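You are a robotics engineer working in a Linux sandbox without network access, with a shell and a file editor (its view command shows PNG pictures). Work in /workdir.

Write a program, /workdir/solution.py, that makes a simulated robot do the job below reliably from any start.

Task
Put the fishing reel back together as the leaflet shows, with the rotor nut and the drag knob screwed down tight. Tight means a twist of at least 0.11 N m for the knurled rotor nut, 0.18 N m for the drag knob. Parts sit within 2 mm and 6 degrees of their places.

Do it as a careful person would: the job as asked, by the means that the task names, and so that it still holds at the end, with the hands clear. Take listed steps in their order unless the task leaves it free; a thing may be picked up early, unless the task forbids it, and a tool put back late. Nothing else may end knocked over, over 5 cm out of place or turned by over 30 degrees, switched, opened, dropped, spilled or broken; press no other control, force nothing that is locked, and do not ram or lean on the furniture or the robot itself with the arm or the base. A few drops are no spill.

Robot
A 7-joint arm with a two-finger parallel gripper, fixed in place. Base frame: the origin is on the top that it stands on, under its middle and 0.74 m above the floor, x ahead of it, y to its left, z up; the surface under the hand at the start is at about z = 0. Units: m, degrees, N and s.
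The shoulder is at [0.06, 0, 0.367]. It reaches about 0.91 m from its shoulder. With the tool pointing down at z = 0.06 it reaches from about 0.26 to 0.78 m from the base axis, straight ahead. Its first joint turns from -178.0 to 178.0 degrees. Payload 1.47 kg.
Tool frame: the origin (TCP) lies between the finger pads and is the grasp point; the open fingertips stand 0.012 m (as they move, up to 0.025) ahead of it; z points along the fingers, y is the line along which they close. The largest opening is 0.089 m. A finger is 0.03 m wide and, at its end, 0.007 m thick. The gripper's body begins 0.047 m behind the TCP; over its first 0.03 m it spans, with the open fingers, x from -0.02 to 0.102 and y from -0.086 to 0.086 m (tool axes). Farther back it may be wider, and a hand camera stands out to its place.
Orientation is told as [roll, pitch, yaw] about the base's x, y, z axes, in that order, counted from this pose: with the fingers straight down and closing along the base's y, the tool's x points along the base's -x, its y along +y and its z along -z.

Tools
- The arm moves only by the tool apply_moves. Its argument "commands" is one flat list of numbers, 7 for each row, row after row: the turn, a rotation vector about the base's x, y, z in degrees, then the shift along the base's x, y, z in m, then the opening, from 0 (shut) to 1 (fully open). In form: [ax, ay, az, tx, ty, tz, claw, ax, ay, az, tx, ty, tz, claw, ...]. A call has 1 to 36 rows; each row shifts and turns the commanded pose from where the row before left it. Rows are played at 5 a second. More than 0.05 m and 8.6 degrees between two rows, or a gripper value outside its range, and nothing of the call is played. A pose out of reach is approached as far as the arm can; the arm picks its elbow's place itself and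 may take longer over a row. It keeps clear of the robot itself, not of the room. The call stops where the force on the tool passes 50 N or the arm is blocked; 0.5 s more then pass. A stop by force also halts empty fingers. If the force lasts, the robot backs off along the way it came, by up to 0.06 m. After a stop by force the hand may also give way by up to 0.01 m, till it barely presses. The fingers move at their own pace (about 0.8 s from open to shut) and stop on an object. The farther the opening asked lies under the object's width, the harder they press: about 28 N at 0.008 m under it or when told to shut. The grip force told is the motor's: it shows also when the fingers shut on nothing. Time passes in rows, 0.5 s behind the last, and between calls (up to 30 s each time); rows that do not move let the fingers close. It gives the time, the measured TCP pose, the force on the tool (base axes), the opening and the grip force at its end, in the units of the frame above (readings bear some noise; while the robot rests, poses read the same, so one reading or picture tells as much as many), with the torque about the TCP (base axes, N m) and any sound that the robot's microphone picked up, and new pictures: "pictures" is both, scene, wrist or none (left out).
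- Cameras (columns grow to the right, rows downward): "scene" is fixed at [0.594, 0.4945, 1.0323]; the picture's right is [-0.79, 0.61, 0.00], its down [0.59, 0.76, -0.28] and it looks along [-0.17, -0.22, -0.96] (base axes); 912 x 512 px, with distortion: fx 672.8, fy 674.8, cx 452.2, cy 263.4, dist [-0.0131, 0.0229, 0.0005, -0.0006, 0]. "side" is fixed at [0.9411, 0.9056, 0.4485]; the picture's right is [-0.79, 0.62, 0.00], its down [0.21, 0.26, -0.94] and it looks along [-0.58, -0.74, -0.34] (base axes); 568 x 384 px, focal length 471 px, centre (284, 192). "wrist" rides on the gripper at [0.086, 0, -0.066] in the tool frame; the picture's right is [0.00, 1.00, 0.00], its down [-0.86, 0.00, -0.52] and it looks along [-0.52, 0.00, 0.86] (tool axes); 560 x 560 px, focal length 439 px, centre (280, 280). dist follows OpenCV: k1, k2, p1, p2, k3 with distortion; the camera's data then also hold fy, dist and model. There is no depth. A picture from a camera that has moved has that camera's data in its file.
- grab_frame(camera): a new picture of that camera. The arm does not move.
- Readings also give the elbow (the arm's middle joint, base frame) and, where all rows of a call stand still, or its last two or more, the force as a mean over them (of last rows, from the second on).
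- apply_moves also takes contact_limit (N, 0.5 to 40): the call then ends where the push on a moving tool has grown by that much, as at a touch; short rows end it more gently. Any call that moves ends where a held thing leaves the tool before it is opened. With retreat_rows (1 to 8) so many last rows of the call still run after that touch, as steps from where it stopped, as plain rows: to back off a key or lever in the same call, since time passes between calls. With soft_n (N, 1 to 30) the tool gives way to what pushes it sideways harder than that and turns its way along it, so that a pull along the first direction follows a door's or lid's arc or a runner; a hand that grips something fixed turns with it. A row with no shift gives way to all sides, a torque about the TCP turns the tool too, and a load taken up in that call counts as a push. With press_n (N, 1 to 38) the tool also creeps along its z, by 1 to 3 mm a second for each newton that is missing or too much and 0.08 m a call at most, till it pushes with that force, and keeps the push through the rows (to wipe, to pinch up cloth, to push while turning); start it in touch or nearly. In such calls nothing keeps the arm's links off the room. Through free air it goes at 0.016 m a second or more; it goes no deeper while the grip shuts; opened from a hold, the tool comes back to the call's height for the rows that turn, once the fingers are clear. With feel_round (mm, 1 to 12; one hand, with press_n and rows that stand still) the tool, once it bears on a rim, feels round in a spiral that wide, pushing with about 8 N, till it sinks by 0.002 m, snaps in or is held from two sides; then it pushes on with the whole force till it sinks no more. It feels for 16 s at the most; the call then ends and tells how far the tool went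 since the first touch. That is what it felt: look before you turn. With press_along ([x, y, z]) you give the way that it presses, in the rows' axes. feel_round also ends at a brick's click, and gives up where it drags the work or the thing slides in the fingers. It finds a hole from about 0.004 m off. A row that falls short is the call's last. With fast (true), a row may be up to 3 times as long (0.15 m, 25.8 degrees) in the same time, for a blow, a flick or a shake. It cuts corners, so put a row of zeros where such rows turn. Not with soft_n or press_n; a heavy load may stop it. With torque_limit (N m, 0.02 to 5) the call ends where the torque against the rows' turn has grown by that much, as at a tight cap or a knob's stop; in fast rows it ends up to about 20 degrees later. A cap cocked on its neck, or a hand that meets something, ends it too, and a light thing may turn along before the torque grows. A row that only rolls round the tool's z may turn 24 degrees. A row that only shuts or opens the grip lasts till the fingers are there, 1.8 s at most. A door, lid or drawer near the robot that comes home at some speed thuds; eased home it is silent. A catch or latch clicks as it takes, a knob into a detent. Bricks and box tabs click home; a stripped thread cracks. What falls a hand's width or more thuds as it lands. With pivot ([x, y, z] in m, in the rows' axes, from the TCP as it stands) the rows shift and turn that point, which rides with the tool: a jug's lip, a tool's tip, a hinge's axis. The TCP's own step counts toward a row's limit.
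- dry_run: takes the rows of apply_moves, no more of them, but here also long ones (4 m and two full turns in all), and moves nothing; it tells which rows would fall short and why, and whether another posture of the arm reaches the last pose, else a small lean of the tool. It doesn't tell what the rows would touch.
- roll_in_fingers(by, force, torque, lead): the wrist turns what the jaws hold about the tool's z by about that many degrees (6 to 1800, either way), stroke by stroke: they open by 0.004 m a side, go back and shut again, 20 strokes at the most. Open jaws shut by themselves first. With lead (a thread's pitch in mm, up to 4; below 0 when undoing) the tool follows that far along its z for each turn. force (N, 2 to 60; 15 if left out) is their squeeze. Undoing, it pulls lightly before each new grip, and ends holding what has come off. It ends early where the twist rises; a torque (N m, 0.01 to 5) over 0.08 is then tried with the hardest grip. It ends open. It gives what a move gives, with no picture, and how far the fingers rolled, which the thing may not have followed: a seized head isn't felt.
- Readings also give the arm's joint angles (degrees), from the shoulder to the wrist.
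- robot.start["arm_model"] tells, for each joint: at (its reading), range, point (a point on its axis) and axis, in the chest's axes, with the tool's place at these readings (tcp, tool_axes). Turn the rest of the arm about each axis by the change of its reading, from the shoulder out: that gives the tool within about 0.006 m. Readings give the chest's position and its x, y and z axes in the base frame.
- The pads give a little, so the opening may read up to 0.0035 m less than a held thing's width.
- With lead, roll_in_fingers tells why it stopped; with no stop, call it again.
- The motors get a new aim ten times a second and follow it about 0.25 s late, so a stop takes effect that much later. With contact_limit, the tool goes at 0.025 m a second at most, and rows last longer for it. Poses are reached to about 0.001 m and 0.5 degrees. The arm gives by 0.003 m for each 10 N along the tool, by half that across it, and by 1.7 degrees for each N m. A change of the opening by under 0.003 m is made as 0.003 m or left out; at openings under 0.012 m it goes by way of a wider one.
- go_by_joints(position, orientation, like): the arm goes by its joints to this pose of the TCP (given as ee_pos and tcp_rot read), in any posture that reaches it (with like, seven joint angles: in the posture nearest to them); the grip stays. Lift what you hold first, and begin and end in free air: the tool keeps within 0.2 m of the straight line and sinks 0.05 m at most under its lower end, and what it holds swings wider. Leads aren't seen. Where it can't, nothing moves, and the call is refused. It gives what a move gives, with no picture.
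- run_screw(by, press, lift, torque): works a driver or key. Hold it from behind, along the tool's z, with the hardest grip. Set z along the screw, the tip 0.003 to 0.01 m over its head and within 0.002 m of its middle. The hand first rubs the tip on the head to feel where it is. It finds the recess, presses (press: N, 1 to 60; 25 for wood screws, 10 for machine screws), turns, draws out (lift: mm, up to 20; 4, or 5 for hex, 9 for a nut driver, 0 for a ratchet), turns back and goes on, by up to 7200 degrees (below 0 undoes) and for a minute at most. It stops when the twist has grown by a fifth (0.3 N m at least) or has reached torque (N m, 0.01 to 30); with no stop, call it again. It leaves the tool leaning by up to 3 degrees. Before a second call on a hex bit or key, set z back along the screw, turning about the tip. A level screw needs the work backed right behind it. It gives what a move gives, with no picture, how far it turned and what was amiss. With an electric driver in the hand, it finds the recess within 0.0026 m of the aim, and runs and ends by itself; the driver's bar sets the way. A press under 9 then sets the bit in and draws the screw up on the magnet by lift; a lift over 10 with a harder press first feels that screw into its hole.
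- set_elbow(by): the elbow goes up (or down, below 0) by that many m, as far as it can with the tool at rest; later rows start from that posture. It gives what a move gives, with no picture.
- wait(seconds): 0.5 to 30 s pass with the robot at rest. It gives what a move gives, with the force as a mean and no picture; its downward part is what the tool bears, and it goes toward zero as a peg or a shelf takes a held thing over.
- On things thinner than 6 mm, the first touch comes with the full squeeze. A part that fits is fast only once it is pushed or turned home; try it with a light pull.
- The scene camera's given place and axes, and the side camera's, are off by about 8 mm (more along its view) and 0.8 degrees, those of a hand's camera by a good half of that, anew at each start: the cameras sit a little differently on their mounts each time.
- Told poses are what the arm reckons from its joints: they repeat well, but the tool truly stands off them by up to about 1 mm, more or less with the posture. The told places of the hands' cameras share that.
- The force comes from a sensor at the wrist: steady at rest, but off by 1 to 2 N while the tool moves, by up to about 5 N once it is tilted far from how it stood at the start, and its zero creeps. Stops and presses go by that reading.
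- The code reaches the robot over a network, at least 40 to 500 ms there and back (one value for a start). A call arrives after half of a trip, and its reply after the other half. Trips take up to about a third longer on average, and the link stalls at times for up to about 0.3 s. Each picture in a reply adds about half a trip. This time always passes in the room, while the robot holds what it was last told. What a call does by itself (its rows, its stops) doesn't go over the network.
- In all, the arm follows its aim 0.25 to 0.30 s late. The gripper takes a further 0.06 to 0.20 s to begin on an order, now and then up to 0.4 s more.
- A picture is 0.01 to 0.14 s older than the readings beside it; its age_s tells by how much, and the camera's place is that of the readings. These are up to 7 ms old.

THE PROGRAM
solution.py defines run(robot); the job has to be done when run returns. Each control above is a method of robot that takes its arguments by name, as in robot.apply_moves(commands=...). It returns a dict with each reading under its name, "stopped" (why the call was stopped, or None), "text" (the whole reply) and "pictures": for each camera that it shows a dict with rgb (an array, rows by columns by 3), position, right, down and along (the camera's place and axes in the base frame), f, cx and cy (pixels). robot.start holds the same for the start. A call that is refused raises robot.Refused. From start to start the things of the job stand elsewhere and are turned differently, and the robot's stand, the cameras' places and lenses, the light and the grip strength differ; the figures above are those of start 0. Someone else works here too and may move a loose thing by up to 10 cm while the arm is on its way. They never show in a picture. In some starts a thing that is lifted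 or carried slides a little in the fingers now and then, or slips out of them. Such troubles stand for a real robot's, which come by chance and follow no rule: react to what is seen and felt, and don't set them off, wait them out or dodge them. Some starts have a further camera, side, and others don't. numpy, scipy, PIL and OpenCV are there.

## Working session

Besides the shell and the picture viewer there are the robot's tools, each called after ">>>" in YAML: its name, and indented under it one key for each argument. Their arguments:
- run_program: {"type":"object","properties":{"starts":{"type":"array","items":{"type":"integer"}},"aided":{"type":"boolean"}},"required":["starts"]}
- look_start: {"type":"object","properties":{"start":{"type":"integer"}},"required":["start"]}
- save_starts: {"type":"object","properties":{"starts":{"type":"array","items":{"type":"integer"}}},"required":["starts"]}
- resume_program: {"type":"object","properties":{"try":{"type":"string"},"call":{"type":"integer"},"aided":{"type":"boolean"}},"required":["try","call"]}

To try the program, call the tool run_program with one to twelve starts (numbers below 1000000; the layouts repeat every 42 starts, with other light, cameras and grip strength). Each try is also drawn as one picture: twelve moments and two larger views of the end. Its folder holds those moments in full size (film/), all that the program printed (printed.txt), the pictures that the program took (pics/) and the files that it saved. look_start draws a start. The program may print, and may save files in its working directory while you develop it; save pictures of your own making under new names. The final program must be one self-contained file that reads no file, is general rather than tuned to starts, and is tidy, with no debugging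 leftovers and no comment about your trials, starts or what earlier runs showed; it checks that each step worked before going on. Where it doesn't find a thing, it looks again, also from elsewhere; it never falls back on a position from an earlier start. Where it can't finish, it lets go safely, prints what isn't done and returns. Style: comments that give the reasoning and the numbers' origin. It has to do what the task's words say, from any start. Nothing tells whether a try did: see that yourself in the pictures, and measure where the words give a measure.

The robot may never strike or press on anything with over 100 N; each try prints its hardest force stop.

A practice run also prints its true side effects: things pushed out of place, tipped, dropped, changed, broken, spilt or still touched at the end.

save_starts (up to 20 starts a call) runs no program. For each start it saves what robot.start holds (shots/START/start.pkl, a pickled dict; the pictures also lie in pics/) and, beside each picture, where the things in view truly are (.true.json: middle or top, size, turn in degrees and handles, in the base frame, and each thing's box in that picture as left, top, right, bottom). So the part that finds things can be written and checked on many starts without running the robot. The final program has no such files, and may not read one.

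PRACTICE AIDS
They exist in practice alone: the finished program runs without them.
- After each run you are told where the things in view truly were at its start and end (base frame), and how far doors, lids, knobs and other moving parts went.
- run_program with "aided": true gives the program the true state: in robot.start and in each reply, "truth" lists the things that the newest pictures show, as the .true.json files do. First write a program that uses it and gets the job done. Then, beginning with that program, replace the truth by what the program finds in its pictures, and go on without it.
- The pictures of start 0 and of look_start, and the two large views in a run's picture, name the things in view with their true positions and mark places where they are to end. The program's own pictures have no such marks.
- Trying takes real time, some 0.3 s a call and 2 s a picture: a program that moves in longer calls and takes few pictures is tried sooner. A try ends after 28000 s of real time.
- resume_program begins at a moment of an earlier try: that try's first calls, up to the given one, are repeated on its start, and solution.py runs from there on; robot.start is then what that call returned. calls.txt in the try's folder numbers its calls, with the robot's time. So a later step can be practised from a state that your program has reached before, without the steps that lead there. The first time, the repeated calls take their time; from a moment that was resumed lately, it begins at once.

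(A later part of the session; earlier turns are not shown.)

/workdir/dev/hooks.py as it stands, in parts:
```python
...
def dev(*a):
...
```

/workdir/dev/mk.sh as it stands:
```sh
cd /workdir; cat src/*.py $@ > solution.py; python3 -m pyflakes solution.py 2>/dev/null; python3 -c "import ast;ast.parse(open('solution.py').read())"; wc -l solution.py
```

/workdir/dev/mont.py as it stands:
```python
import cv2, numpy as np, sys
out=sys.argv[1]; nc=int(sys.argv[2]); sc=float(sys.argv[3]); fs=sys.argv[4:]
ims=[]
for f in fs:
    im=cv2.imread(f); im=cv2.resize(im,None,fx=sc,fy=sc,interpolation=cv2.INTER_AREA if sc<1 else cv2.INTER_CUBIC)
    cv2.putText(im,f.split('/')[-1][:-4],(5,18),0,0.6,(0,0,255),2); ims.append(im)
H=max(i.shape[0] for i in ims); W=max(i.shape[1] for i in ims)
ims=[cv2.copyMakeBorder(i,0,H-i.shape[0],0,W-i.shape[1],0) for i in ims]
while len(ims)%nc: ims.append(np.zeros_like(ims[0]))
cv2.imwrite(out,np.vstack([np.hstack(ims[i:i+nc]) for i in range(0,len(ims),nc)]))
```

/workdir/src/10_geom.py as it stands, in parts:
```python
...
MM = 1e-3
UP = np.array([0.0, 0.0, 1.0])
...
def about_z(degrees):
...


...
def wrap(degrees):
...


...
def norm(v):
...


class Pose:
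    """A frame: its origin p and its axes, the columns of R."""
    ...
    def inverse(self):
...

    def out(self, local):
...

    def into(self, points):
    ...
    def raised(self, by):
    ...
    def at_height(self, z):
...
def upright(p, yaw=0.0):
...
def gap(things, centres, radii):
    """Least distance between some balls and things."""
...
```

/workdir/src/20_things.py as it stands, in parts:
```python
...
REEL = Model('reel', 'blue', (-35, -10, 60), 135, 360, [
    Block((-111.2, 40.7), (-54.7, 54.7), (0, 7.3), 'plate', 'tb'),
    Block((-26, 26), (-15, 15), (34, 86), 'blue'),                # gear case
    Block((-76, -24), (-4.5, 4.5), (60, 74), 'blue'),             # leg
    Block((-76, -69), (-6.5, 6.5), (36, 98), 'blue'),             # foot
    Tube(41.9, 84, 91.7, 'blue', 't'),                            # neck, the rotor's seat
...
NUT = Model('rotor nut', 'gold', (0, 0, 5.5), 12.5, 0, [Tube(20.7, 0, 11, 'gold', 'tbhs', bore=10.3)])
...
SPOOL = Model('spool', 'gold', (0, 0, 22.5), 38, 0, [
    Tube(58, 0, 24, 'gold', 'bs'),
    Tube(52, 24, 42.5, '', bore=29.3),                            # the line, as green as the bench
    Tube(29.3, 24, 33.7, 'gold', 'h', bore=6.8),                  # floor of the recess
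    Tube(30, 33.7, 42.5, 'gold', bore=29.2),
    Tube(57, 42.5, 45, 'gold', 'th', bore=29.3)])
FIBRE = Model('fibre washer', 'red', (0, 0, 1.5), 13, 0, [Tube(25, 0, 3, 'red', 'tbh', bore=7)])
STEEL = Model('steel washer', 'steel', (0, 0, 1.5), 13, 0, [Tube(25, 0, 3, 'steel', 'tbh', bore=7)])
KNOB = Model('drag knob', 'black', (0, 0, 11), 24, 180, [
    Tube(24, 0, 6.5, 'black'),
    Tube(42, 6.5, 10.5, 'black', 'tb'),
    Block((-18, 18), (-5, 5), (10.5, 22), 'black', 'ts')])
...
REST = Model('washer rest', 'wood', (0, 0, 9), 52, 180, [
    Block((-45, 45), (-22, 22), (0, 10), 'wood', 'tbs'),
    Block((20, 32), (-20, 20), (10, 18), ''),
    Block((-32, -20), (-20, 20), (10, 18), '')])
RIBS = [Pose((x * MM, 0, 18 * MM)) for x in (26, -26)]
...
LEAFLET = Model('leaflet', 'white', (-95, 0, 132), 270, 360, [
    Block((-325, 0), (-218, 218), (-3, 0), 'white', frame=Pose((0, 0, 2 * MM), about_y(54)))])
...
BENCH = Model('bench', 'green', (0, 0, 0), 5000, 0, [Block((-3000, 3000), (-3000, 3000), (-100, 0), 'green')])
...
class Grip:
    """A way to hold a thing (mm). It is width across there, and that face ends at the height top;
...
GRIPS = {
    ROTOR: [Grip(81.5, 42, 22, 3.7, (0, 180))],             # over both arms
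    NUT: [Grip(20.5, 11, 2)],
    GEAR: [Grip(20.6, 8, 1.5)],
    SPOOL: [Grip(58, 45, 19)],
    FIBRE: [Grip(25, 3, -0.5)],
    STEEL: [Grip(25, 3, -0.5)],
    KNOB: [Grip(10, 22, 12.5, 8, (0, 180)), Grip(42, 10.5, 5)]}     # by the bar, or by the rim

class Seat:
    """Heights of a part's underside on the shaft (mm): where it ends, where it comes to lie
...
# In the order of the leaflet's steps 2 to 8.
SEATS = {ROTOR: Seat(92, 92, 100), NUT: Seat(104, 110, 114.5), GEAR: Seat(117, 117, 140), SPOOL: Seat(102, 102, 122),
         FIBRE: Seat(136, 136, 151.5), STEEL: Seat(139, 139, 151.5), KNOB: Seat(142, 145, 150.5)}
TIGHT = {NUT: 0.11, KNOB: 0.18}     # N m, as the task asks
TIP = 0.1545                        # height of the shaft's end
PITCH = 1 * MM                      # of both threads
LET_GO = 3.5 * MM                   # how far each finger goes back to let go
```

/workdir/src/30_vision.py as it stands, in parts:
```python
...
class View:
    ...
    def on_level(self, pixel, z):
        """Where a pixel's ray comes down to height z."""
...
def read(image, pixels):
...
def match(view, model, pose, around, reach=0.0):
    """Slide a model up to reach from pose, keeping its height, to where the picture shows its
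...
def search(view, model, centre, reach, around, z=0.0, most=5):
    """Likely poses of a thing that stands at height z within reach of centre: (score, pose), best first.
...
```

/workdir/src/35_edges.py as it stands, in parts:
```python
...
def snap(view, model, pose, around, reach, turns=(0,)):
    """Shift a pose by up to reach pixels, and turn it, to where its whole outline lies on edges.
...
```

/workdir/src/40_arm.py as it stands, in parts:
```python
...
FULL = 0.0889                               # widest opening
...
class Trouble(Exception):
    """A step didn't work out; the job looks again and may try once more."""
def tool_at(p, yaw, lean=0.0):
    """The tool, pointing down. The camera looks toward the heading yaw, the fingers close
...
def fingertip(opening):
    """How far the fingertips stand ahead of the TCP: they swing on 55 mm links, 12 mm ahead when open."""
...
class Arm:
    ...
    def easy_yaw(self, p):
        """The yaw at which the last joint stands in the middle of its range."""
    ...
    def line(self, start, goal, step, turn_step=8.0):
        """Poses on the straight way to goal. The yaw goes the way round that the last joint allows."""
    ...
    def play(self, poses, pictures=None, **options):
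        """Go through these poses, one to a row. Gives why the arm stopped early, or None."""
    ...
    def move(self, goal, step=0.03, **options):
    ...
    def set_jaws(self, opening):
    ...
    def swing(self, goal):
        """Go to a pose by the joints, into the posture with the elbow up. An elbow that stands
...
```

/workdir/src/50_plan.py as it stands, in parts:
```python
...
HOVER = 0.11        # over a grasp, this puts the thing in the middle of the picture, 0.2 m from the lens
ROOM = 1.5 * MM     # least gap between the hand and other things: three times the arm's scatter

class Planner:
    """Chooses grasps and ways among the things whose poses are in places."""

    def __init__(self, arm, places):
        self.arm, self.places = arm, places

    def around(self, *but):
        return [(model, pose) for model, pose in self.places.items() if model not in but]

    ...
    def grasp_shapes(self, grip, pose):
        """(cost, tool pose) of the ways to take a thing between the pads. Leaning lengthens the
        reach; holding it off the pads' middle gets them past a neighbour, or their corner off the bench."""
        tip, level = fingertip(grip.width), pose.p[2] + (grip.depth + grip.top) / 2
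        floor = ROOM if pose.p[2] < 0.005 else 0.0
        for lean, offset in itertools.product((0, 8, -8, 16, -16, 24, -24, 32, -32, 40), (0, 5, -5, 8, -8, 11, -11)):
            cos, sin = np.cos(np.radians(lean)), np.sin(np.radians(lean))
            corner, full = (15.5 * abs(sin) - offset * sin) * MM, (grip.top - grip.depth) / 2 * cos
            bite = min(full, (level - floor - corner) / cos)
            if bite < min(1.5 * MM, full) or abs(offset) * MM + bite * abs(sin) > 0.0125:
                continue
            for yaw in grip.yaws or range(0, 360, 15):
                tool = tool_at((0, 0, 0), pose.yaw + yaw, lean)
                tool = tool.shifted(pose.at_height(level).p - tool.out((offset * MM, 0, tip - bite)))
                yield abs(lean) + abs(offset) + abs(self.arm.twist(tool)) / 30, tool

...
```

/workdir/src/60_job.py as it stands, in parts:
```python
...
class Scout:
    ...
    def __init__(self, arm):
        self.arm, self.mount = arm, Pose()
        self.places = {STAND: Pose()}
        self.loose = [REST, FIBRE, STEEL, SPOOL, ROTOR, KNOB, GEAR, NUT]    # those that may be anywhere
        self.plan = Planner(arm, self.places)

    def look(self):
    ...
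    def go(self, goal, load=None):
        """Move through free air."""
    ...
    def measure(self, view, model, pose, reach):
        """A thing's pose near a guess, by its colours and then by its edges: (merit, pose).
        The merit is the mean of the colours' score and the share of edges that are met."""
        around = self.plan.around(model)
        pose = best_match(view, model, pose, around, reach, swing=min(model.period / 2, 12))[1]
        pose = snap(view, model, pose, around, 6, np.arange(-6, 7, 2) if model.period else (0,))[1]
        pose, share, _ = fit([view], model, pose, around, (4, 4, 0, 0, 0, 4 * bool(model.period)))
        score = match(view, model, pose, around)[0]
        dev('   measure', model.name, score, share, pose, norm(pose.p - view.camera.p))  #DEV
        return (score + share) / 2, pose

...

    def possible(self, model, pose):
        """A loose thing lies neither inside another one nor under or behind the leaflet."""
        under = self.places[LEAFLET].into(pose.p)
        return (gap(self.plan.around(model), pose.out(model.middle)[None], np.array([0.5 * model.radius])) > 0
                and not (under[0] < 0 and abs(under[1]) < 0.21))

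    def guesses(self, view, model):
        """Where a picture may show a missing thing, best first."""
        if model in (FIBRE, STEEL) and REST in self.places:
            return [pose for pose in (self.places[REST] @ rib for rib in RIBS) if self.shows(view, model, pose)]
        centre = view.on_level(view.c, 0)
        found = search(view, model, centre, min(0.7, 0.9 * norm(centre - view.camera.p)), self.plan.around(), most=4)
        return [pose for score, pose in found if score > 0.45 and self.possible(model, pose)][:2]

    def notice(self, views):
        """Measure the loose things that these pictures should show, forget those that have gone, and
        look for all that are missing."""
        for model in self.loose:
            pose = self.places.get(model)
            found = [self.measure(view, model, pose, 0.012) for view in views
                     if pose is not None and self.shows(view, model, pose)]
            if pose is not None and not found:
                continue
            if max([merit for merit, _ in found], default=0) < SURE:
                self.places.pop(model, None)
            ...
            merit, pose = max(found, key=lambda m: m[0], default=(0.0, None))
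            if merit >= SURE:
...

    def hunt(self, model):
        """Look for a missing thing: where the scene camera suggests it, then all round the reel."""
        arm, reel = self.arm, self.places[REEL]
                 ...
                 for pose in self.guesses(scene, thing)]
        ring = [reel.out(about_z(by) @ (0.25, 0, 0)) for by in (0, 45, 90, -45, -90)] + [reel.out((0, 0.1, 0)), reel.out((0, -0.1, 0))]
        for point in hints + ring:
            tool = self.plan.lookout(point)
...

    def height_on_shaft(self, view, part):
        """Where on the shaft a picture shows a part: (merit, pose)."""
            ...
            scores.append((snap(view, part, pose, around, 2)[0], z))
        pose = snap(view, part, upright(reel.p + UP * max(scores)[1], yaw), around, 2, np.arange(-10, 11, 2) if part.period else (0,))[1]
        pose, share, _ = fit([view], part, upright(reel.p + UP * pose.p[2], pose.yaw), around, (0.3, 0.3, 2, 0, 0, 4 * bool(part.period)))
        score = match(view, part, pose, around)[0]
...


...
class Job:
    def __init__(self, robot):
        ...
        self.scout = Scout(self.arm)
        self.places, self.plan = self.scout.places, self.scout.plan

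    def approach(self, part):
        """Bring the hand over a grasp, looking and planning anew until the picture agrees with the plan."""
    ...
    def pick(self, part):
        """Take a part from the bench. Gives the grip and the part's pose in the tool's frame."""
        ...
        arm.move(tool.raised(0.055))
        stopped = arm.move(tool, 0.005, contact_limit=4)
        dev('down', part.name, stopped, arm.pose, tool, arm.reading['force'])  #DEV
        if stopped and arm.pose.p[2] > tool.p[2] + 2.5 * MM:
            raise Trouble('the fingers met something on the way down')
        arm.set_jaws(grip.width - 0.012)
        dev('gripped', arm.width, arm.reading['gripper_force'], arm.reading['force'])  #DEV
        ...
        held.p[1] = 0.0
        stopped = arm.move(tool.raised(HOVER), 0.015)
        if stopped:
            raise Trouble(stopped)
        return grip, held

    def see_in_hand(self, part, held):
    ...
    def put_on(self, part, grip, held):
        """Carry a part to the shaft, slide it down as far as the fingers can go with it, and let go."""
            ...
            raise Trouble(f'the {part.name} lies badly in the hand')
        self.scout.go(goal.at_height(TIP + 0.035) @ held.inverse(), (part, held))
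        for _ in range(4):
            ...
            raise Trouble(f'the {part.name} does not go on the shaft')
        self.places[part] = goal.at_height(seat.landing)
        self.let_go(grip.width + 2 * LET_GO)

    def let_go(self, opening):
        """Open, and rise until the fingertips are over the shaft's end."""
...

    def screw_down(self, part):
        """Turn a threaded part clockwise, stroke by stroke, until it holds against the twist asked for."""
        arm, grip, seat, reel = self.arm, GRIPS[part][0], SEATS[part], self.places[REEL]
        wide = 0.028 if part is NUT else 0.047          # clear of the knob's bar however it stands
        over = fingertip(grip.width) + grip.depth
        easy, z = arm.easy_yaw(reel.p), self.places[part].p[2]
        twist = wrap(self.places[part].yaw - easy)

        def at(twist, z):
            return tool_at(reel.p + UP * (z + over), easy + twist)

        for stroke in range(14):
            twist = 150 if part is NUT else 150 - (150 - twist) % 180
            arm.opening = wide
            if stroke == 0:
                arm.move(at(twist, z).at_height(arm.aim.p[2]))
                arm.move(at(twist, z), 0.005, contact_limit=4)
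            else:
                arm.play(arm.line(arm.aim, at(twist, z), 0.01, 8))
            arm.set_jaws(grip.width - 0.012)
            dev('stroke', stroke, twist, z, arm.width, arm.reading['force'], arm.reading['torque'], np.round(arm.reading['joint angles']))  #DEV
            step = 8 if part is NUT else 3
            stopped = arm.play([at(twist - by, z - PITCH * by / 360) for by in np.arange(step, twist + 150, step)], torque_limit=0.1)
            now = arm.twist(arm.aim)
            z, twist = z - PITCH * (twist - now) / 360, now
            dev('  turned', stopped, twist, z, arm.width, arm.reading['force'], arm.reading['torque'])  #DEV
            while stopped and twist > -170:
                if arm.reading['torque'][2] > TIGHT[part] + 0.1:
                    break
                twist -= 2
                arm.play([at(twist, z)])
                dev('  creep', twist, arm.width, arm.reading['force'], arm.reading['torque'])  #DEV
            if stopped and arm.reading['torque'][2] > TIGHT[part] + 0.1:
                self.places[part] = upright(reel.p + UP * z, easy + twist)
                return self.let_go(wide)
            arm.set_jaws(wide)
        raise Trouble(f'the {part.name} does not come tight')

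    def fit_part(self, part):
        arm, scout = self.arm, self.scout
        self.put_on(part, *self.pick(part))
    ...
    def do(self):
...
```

```bash
cd /workdir && cut -c1-220 runs/017_start0/log.txt; python3 dev/mont.py dev/m.png 4 0.7 $(ls runs/017_start0/pics/*wrist.png | tail -4)
```

```text
 378.9 LOOK 0 <689.6 152.3 151.7 y-231.6 lean 0.1> [21 46 -10 79 9 55 60]
 378.9 in hand steel washer 0.9144 0.961 <0.0 0.0 23.7 y0.0 lean 0.0> -> [0.0004136 9.529e-05 0.00025] [-0.02656 0.009424 -0.0003458]
 378.9 13 [<689.6 152.3 151.9 y-231.6 lean 0.1> <616.0 163.7 174.1 y-204.8 lean 0.1> <542.5 175.2 196.3 y-177.3 lean 0.0> <487.3 183.7 213.0 y-156.0 lean 0.0>]
 380.5 None 0.0242 28 <652.6 158.0 162.9 y-218.1 lean 0.1>
 381.5 LOOK 1 <652.5 158.1 162.8 y-218.2 lean 0.1> [21 38 -8 91 6 51 49]
 381.5 in hand steel washer 0.9414 0.987 <0.4 0.1 24.0 y-0.0 lean 0.0> -> [-0.0002145 -7.355e-05 0.000194] [-0.03408 0.104 0.0001981]
 383.0 None 0.0242 27.9 <597.4 166.8 180.1 y-198.0 lean 0.3>
 384.0 LOOK 2 <597.9 166.6 179.9 y-198.1 lean 0.4> [21 28 -4 105 3 47 33]
 384.0 in hand steel washer 0.929 0.9744 <0.4 0.1 24.0 y-0.0 lean 0.0> -> [-6.528e-05 -0.0003055 -6.347e-05] [-0.02364 -0.02445 -0.0002036]
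 385.5 stopped in row 3: the held thing left the tool; the commanded pose is now the measured one 0.0125 0.1 <542.7 175.4 196.7 y-177.1 lean 0.3>
 386.4 LOOK 3 <542.7 175.4 196.6 y-177.2 lean 0.3> [20 18 -0 117 0 45 17]
 386.4 in hand steel washer 0.574 0.5116 <0.4 0.1 24.0 y-0.0 lean 0.0> -> [-0.003064 -0.002336 -8.574e-06] [0.02275 -0.9418 0.004678]
 386.4 END real 349.6 cpu 0.883
NoneType: None
```

View /workdir/dev/m.png

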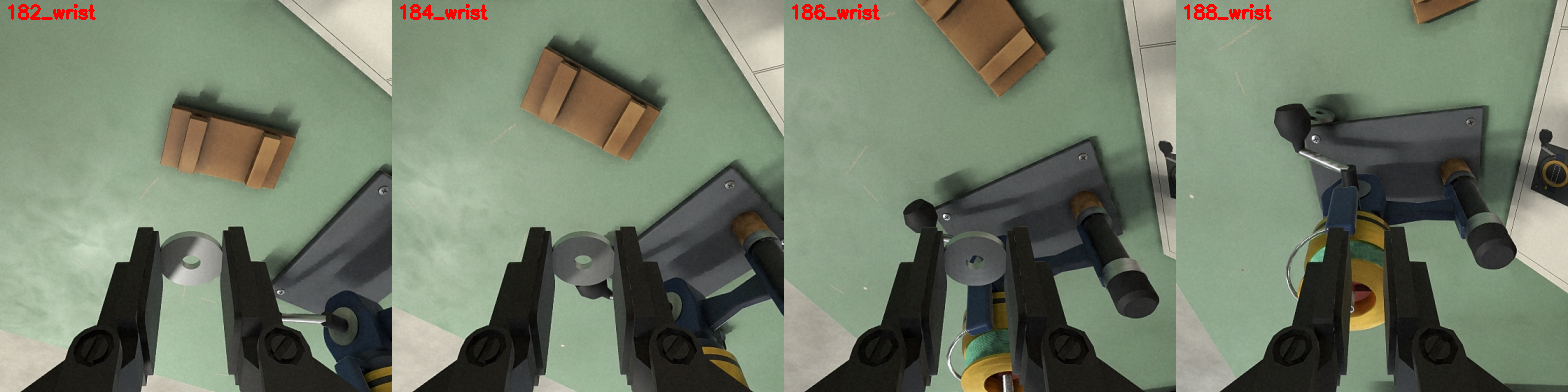

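```bash
cd /workdir && python3 - <<'EOF'
s=open('src/20_things.py').read()
s=s.replace("KNOB: [Grip(10, 22, 12.5, 8, (0, 180)), Grip(42, 10.5, 5)]}     # by the bar, or by the rim",
"KNOB: [Grip(42, 10.5, 2), Grip(10, 22, 12.5, 8, (0, 180))]}     # by the rim, or by the bar")
s=s.replace("GEAR: Seat(117, 117, 140), SPOOL: Seat(102, 102, 122),\n         FIBRE: Seat(136, 136, 151.5), STEEL: Seat(139, 139, 151.5), KNOB: Seat(142, 145, 150.5)}",
"GEAR: Seat(116.5, 116.5, 140),\n         SPOOL: Seat(101.3, 101.3, 122), FIBRE: Seat(134.5, 134.5, 151.5), STEEL: Seat(137.5, 137.5, 151.5),\n         KNOB: Seat(140.5, 145, 150.5)}")
s=s.replace("TIP = 0.1545 ","PLATE = 7.3 * MM                    # height of the reel's base plate\nTIP = 0.1545 ")
open('src/20_things.py','w').write(s)

s=open('src/50_plan.py').read()
s=s.replace("""        floor = ROOM if pose.p[2] < 0.005 else 0.0
""","""        floor = pose.p[2] + ROOM + 0.1 * MM if lies_low(pose) else 0.0
        least = -MM if lies_low(pose) and grip.top < 4 * MM else 1.5 * MM       # thin things: see Job.pick
""").replace("if bite < min(1.5 * MM, full) or","if bite < min(least, full) or")
s=s.replace('''class Planner:''','''def lies_low(pose):
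    """Whether a thing lies on the bench or on the reel's plate, not on the washer rest's ribs."""
    return pose.p[2] < PLATE + 2 * MM


class Planner:''')
open('src/50_plan.py','w').write(s)

s=open('src/60_job.py').read()
s=s.replace("""        pose = snap(view, model, pose, around, 6, np.arange(-6, 7, 2) if model.period else (0,))[1]
""","""        turns = np.arange(-90, 90, 4) if model is KNOB else np.arange(-6, 7, 2) if model.period else (0,)
        pose = snap(view, model, pose, around, 6, turns)[1]
""")
a=s.index('    def possible('); b=s.index('    def notice(')
s=s[:a]+'''    def possible(self, model, pose):
        """A loose thing lies on something, but neither inside another thing nor behind the leaflet."""
        things, under = self.plan.around(model), self.places[LEAFLET].into(pose.p)
        ring = pose.p + 0.5 * model.radius * np.array([(0, 0, 0), (1, 0, 0), (-1, 0, 0), (0, 1, 0), (0, -1, 0)])
        return (gap(things, np.vstack([ring + UP * 1.5 * MM, ring + UP * model.middle[2]]), np.zeros(10)) > 0
                and gap(things + [(BENCH, Pose())], pose.p[None], np.zeros(1)) < MM
                and not (under[0] < 0 and abs(under[1]) < 0.21))

    def guesses(self, view, model):
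        """Where a picture may show a missing thing, best first."""
        centre, around = view.on_level(view.c, 0), self.plan.around()
        found = search(view, model, centre, min(0.7, 0.9 * norm(centre - view.camera.p)), around, most=4)
        if model in self.dropped:
            found += search(view, model, self.places[REEL].p, 0.125, around, PLATE, most=6)
        if model in (FIBRE, STEEL) and REST in self.places:
            found += [match(view, model, self.places[REST] @ rib, around, 0.005) for rib in RIBS]
        found = sorted((m for m in found if m[0] > 0.3 and self.possible(model, m[1])), key=lambda m: -m[0])
        return [pose for _, pose in found[:3]]

'''+s[b:]
s=s.replace("        self.plan = Planner(arm, self.places)\n","        self.dropped = set()\n        self.plan = Planner(arm, self.places)\n")
s=s.replace("""        ring = [reel.out(about_z(by)""","""        ring = [reel.out(about_z(by)""")
s=s.replace("""    def hunt(self, model):
""","""    def hunt(self, model, near=()):
""").replace("for point in hints + ring:","for point in [*near, *hints, *ring]:")

s=s.replace("""        stopped = arm.move(tool, 0.005, contact_limit=4)
        dev('down', part.name, stopped, arm.pose, tool, arm.reading['force'])  #DEV
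        if stopped and arm.pose.p[2] > tool.p[2] + 2.5 * MM:
            raise Trouble('the fingers met something on the way down')
""","""        # A thin thing on a flat top needs all the depth there is: the fingers feel for that top.
        feel = lies_low(pose) and grip.top < 4 * MM
        stopped = arm.move(tool.raised(-4 * MM * feel), 0.005, contact_limit=3)
        dev('down', part.name, stopped, arm.pose, tool, arm.reading['force'])  #DEV
        if stopped and arm.pose.p[2] > tool.p[2] + 2 * MM:
            raise Trouble('the fingers met something on the way down')
        if stopped:
            arm.move(arm.aim.raised(0.9 * MM))      # the tips come forward by 0.5 mm as they close
""")
s=s.replace("""        stopped = arm.move(tool.raised(HOVER), 0.015)
        if stopped:
            raise Trouble(stopped)
        return grip, held
""","""        self.holding = (grip, arm.aim)
        stopped = arm.move(tool.raised(0.06), 0.015)
        if stopped:
            raise Trouble(stopped)
        return grip, held
""")
s=s.replace("""        self.places, self.plan = self.scout.places, self.scout.plan
""","""        self.places, self.plan = self.scout.places, self.scout.plan
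        self.holding = None
""")
s=s.replace("goal.at_height(TIP + 0.035) @ held.inverse(), (part, held))","goal.at_height(TIP + 0.025) @ held.inverse(), (part, held))")
s=s.replace("""        self.places[part] = goal.at_height(seat.landing)
        self.let_go""","""        self.places[part], self.holding = goal.at_height(seat.landing), None
        self.let_go""")
a=s.index('    def screw_down('); b=s.index('    def do(')
s=s[:a]+'''    def screw_down(self, part):
        """Turn a threaded part clockwise, stroke by stroke, until it holds against the twist asked for."""
        arm, grip, seat, reel = self.arm, GRIPS[part][-1], SEATS[part], self.places[REEL]
        wide = 0.028 if part is NUT else 0.047          # clear of the knob's bar however it stands
        over = fingertip(grip.width) + grip.depth
        easy, z = arm.easy_yaw(reel.p), self.places[part].p[2]
        twist = wrap(self.places[part].yaw - easy)

        def at(twist, z):
            return tool_at(reel.p + UP * (z + over), easy + twist)

        for stroke in range(16):
            twist = 160 if part is NUT else 160 - (160 - twist) % 180
            arm.opening = wide
            if stroke == 0:
                arm.play(arm.line(arm.aim, at(twist, z).at_height(arm.aim.p[2]), 0.01, 20) + [at(twist, z).at_height(arm.aim.p[2])], fast=True)
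                arm.move(at(twist, z), 0.005, contact_limit=4)
            else:
                arm.play(arm.line(arm.aim, at(twist, z), 0.01, 24), fast=True)
            arm.set_jaws(grip.width - 0.012)
            dev('stroke', stroke, twist, z, arm.width, arm.reading['force'], arm.reading['torque'], np.round(arm.reading['joint angles']))  #DEV
            if abs(arm.width - grip.width) > 3 * MM:
                twist -= 60
                arm.set_jaws(wide)
                continue
            stopped = None
            for step, end in ((20, max(-160, twist - 360 * (z - seat.home - 0.5 * MM - (part is KNOB) * MM) / PITCH)), (6 if part is NUT else 3, -160)):
                if not stopped and twist - end > step:
                    stopped = arm.play([at(twist - by, z - PITCH * by / 360) for by in np.arange(step, twist - end + 1, step)],
                                       torque_limit=0.1, fast=step > 8)
                    now = arm.twist(arm.aim)
                    z, twist = z - PITCH * (twist - now) / 360, now
                    dev('  turned', stopped, twist, z, arm.width, arm.reading['force'], arm.reading['torque'], arm.pose)  #DEV
            stopped = stopped or arm.reading['torque'][2] > 0.08
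            while stopped and twist > -170:
                if arm.reading['torque'][2] > TIGHT[part] + 0.1:
                    break
                twist -= 2
                arm.play([at(twist, z)])
                dev('  creep', twist, arm.width, arm.reading['force'], arm.reading['torque'])  #DEV
            if stopped and arm.reading['torque'][2] > TIGHT[part] + 0.1:
                self.places[part] = upright(reel.p + UP * z, easy + twist)
                return self.let_go(wide)
            arm.set_jaws(wide)
        raise Trouble(f'the {part.name} does not come tight')

    def recover(self, part):
        """Get the hand free and empty after a trouble, and see where the part is."""
        arm, scout = self.arm, self.scout
        if self.holding and arm.width > arm.opening + 4 * MM:
            grip, tool = self.holding
            arm.move(arm.aim.raised(0.02), 0.01)
            scout.go(tool.raised(0.06), (part, tool.inverse() @ self.places[part]))
            arm.move(tool, 0.005, contact_limit=3)
            arm.set_jaws(grip.width + 2 * LET_GO)
        elif self.holding:
            scout.dropped.add(part)
            del self.places[part]
            self.fell = arm.pose.p * (1, 1, 0)
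        elif arm.width < arm.opening + 4 * MM or arm.reading['gripper_force'] > 5:
            arm.set_jaws(arm.width + 0.012)
        self.holding = None
        arm.move(arm.aim.at_height(max(arm.aim.p[2] + 0.02, 0.1)), 0.015)
        if part not in self.places:
            arm.opening = FULL
            scout.hunt(part, [self.fell] if part in scout.dropped else [])

    def fit_part(self, part):
        arm, scout = self.arm, self.scout
        for attempt in range(5):
            try:
                self.put_on(part, *self.pick(part))
                break
            except Trouble as trouble:
                dev('!!! TROUBLE', str(trouble), arm.pose, arm.width)  #DEV
                if attempt == 4:
                    raise
                self.recover(part)
        merit, pose = scout.height_on_shaft(scout.look(), part)
        if merit < 0.4 or abs(pose.p[2] - SEATS[part].landing) > 2 * MM:
            dev('!!! NOT SEATED')  #DEV
        scout.loose.remove(part)
        if part in TIGHT:
            self.places[part] = upright(self.places[part].p, pose.yaw)
            self.screw_down(part)
            scout.height_on_shaft(scout.look(), part)
        if abs(arm.reading['joint angles'][2]) > 25:
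            arm.move(arm.aim.raised(0.06))
            arm.swing(arm.aim)

'''+s[b:]
s=s.replace("around, 2, np.arange(-10, 11, 2) if part.period else (0,))[1]","around, 2,\n                    np.arange(-90, 90, 4) if part is KNOB else np.arange(-10, 11, 2) if part.period else (0,))[1]")
open('src/60_job.py','w').write(s)
EOF
sh dev/mk.sh dev/hooks.py
```

```text
1311 solution.py
```

>>> run_program:
  starts: [1,2,3,5]

```text
start 1: the program ran to its end; ended at 278 s after 119 calls; force stops 0; side effects: none; picture: runs/018_start1/film.png
truly, at the start (base frame, m): reel rotor middle [0.575, -0.293, 0.021], turned -87.0 degrees; click gear middle [0.812, -0.207, 0.004], turned 85.0 degrees; reel spool middle [0.596, -0.133, 0.023], turned 121.0 degrees; fiber drag washer middle [0.629, -0.024, 0.02], turned 176.0 degrees; steel drag washer middle [0.681, -0.028, 0.02], turned 176.0 degrees; knurled rotor nut middle [0.419, 0.05, 0.006], turned 62.0 degrees; drag knob middle [0.252, -0.082, 0.011], turned -98.0 degrees
truly, at the end (base frame, m): reel rotor middle [0.468, -0.147, 0.113], turned 170.0 degrees; click gear middle [0.812, -0.207, 0.004], turned 85.0 degrees; reel spool middle [0.596, -0.133, 0.023], turned 121.0 degrees; fiber drag washer middle [0.629, -0.024, 0.02], turned 176.0 degrees; steel drag washer middle [0.681, -0.028, 0.02], turned 176.0 degrees; knurled rotor nut middle [0.467, -0.155, 0.11], turned 23.0 degrees; drag knob middle [0.252, -0.082, 0.011], turned -98.0 degrees; washer rest middle [0.655, -0.026, 0.009], turned 176.0 degrees; leaflet middle [0.486, -0.468, 0.133], turned 172.0 degrees
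Not done: the fingers met something on the way down

start 2: the program ran to its end; ended at 266 s after 120 calls; force stops 0; side effects: none; picture: runs/018_start2/film.png
truly, at the start (base frame, m): reel rotor middle [0.571, 0.295, 0.021], turned 163.0 degrees; click gear middle [0.419, 0.302, 0.004], turned -137.0 degrees; reel spool middle [0.412, 0.132, 0.023], turned 45.0 degrees; fiber drag washer middle [0.754, 0.311, 0.02], turned -178.0 degrees; steel drag washer middle [0.806, 0.312, 0.02], turned -178.0 degrees; knurled rotor nut middle [0.46, 0.068, 0.006], turned 111.0 degrees; drag knob middle [0.237, -0.062, 0.011], turned 86.0 degrees; leaflet middle [0.661, -0.042, 0.133], turned -133.0 degrees
truly, at the end (base frame, m): reel rotor middle [0.479, 0.212, 0.113], turned -144.0 degrees; click gear middle [0.419, 0.302, 0.004], turned -137.0 degrees; reel spool middle [0.412, 0.132, 0.023], turned 45.0 degrees; fiber drag washer middle [0.754, 0.311, 0.02], turned -178.0 degrees; steel drag washer middle [0.806, 0.312, 0.02], turned -178.0 degrees; knurled rotor nut middle [0.484, 0.205, 0.11], turned 117.0 degrees; drag knob middle [0.237, -0.062, 0.011], turned 86.0 degrees; washer rest middle [0.78, 0.312, 0.009], turned -178.0 degrees; leaflet middle [0.661, -0.042, 0.133], turned -133.0 degrees
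Not done: the click gear is not to be seen

start 3: the program ran to its end; ended at 490 s after 223 calls; force stops 0; side effects: reel knob on the floor; picture: runs/018_start3/film.png
truly, at the start (base frame, m): reel rotor middle [0.569, 0.208, 0.021], turned -21.0 degrees; click gear middle [0.563, 0.279, 0.004], turned -97.0 degrees; reel spool middle [0.3, 0.235, 0.023], turned 93.0 degrees; fiber drag washer middle [0.739, 0.061, 0.02], turned 151.0 degrees; steel drag washer middle [0.784, 0.036, 0.02], turned 151.0 degrees; knurled rotor nut middle [0.224, 0.066, 0.006], turned -3.0 degrees; drag knob middle [0.362, 0.074, 0.011], turned -26.0 degrees; leaflet middle [0.581, -0.184, 0.133], turned 172.0 degrees
truly, at the end (base frame, m): reel rotor middle [0.525, 0.109, 0.113], turned 177.0 degrees; click gear middle [0.525, 0.1, 0.121], turned -98.0 degrees; reel spool middle [0.53, 0.083, 0.151], turned -29.0 degrees; fiber drag washer middle [0.531, 0.058, 0.142], turned 168.0 degrees; steel drag washer middle [0.529, 0.073, 0.141], turned 50.0 degrees; knurled rotor nut middle [0.525, 0.1, 0.11], turned -11.0 degrees; drag knob middle [0.903, 0.457, -0.728], turned -37.0 degrees; washer rest middle [0.761, 0.049, 0.009], turned 151.0 degrees; leaflet middle [0.581, -0.184, 0.133], turned 172.0 degrees
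Not done: no way to take hold of the drag knob

start 5: the program ran to its end; ended at 556 s after 263 calls; force stops 0; side effects: none; picture: runs/018_start5/film.png
truly, at the start (base frame, m): reel rotor middle [0.046, 0.408, 0.021], turned 168.0 degrees; click gear middle [0.066, 0.329, 0.004], turned -54.0 degrees; reel spool middle [0.079, 0.644, 0.023], turned -65.0 degrees; fiber drag washer middle [0.241, 0.327, 0.02], turned 99.0 degrees; steel drag washer middle [0.249, 0.276, 0.02], turned 99.0 degrees; knurled rotor nut middle [0.132, 0.425, 0.006], turned -173.0 degrees; drag knob middle [0.252, 0.485, 0.011], turned -83.0 degrees; washer rest middle [0.245, 0.301, 0.009], turned 99.0 degrees
truly, at the end (base frame, m): reel rotor middle [0.108, 0.517, 0.113], turned 99.0 degrees; click gear middle [0.1, 0.515, 0.12], turned -142.0 degrees; reel spool middle [0.1, 0.515, 0.124], turned -140.0 degrees; fiber drag washer middle [0.1, 0.515, 0.136], turned 78.0 degrees; steel drag washer middle [0.101, 0.515, 0.139], turned 86.0 degrees; drag knob middle [0.1, 0.515, 0.152], turned -56.0 degrees; leaflet middle [-0.161, 0.472, 0.133], turned 99.0 degrees; washer rest middle [0.245, 0.301, 0.009], turned 99.0 degrees
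```

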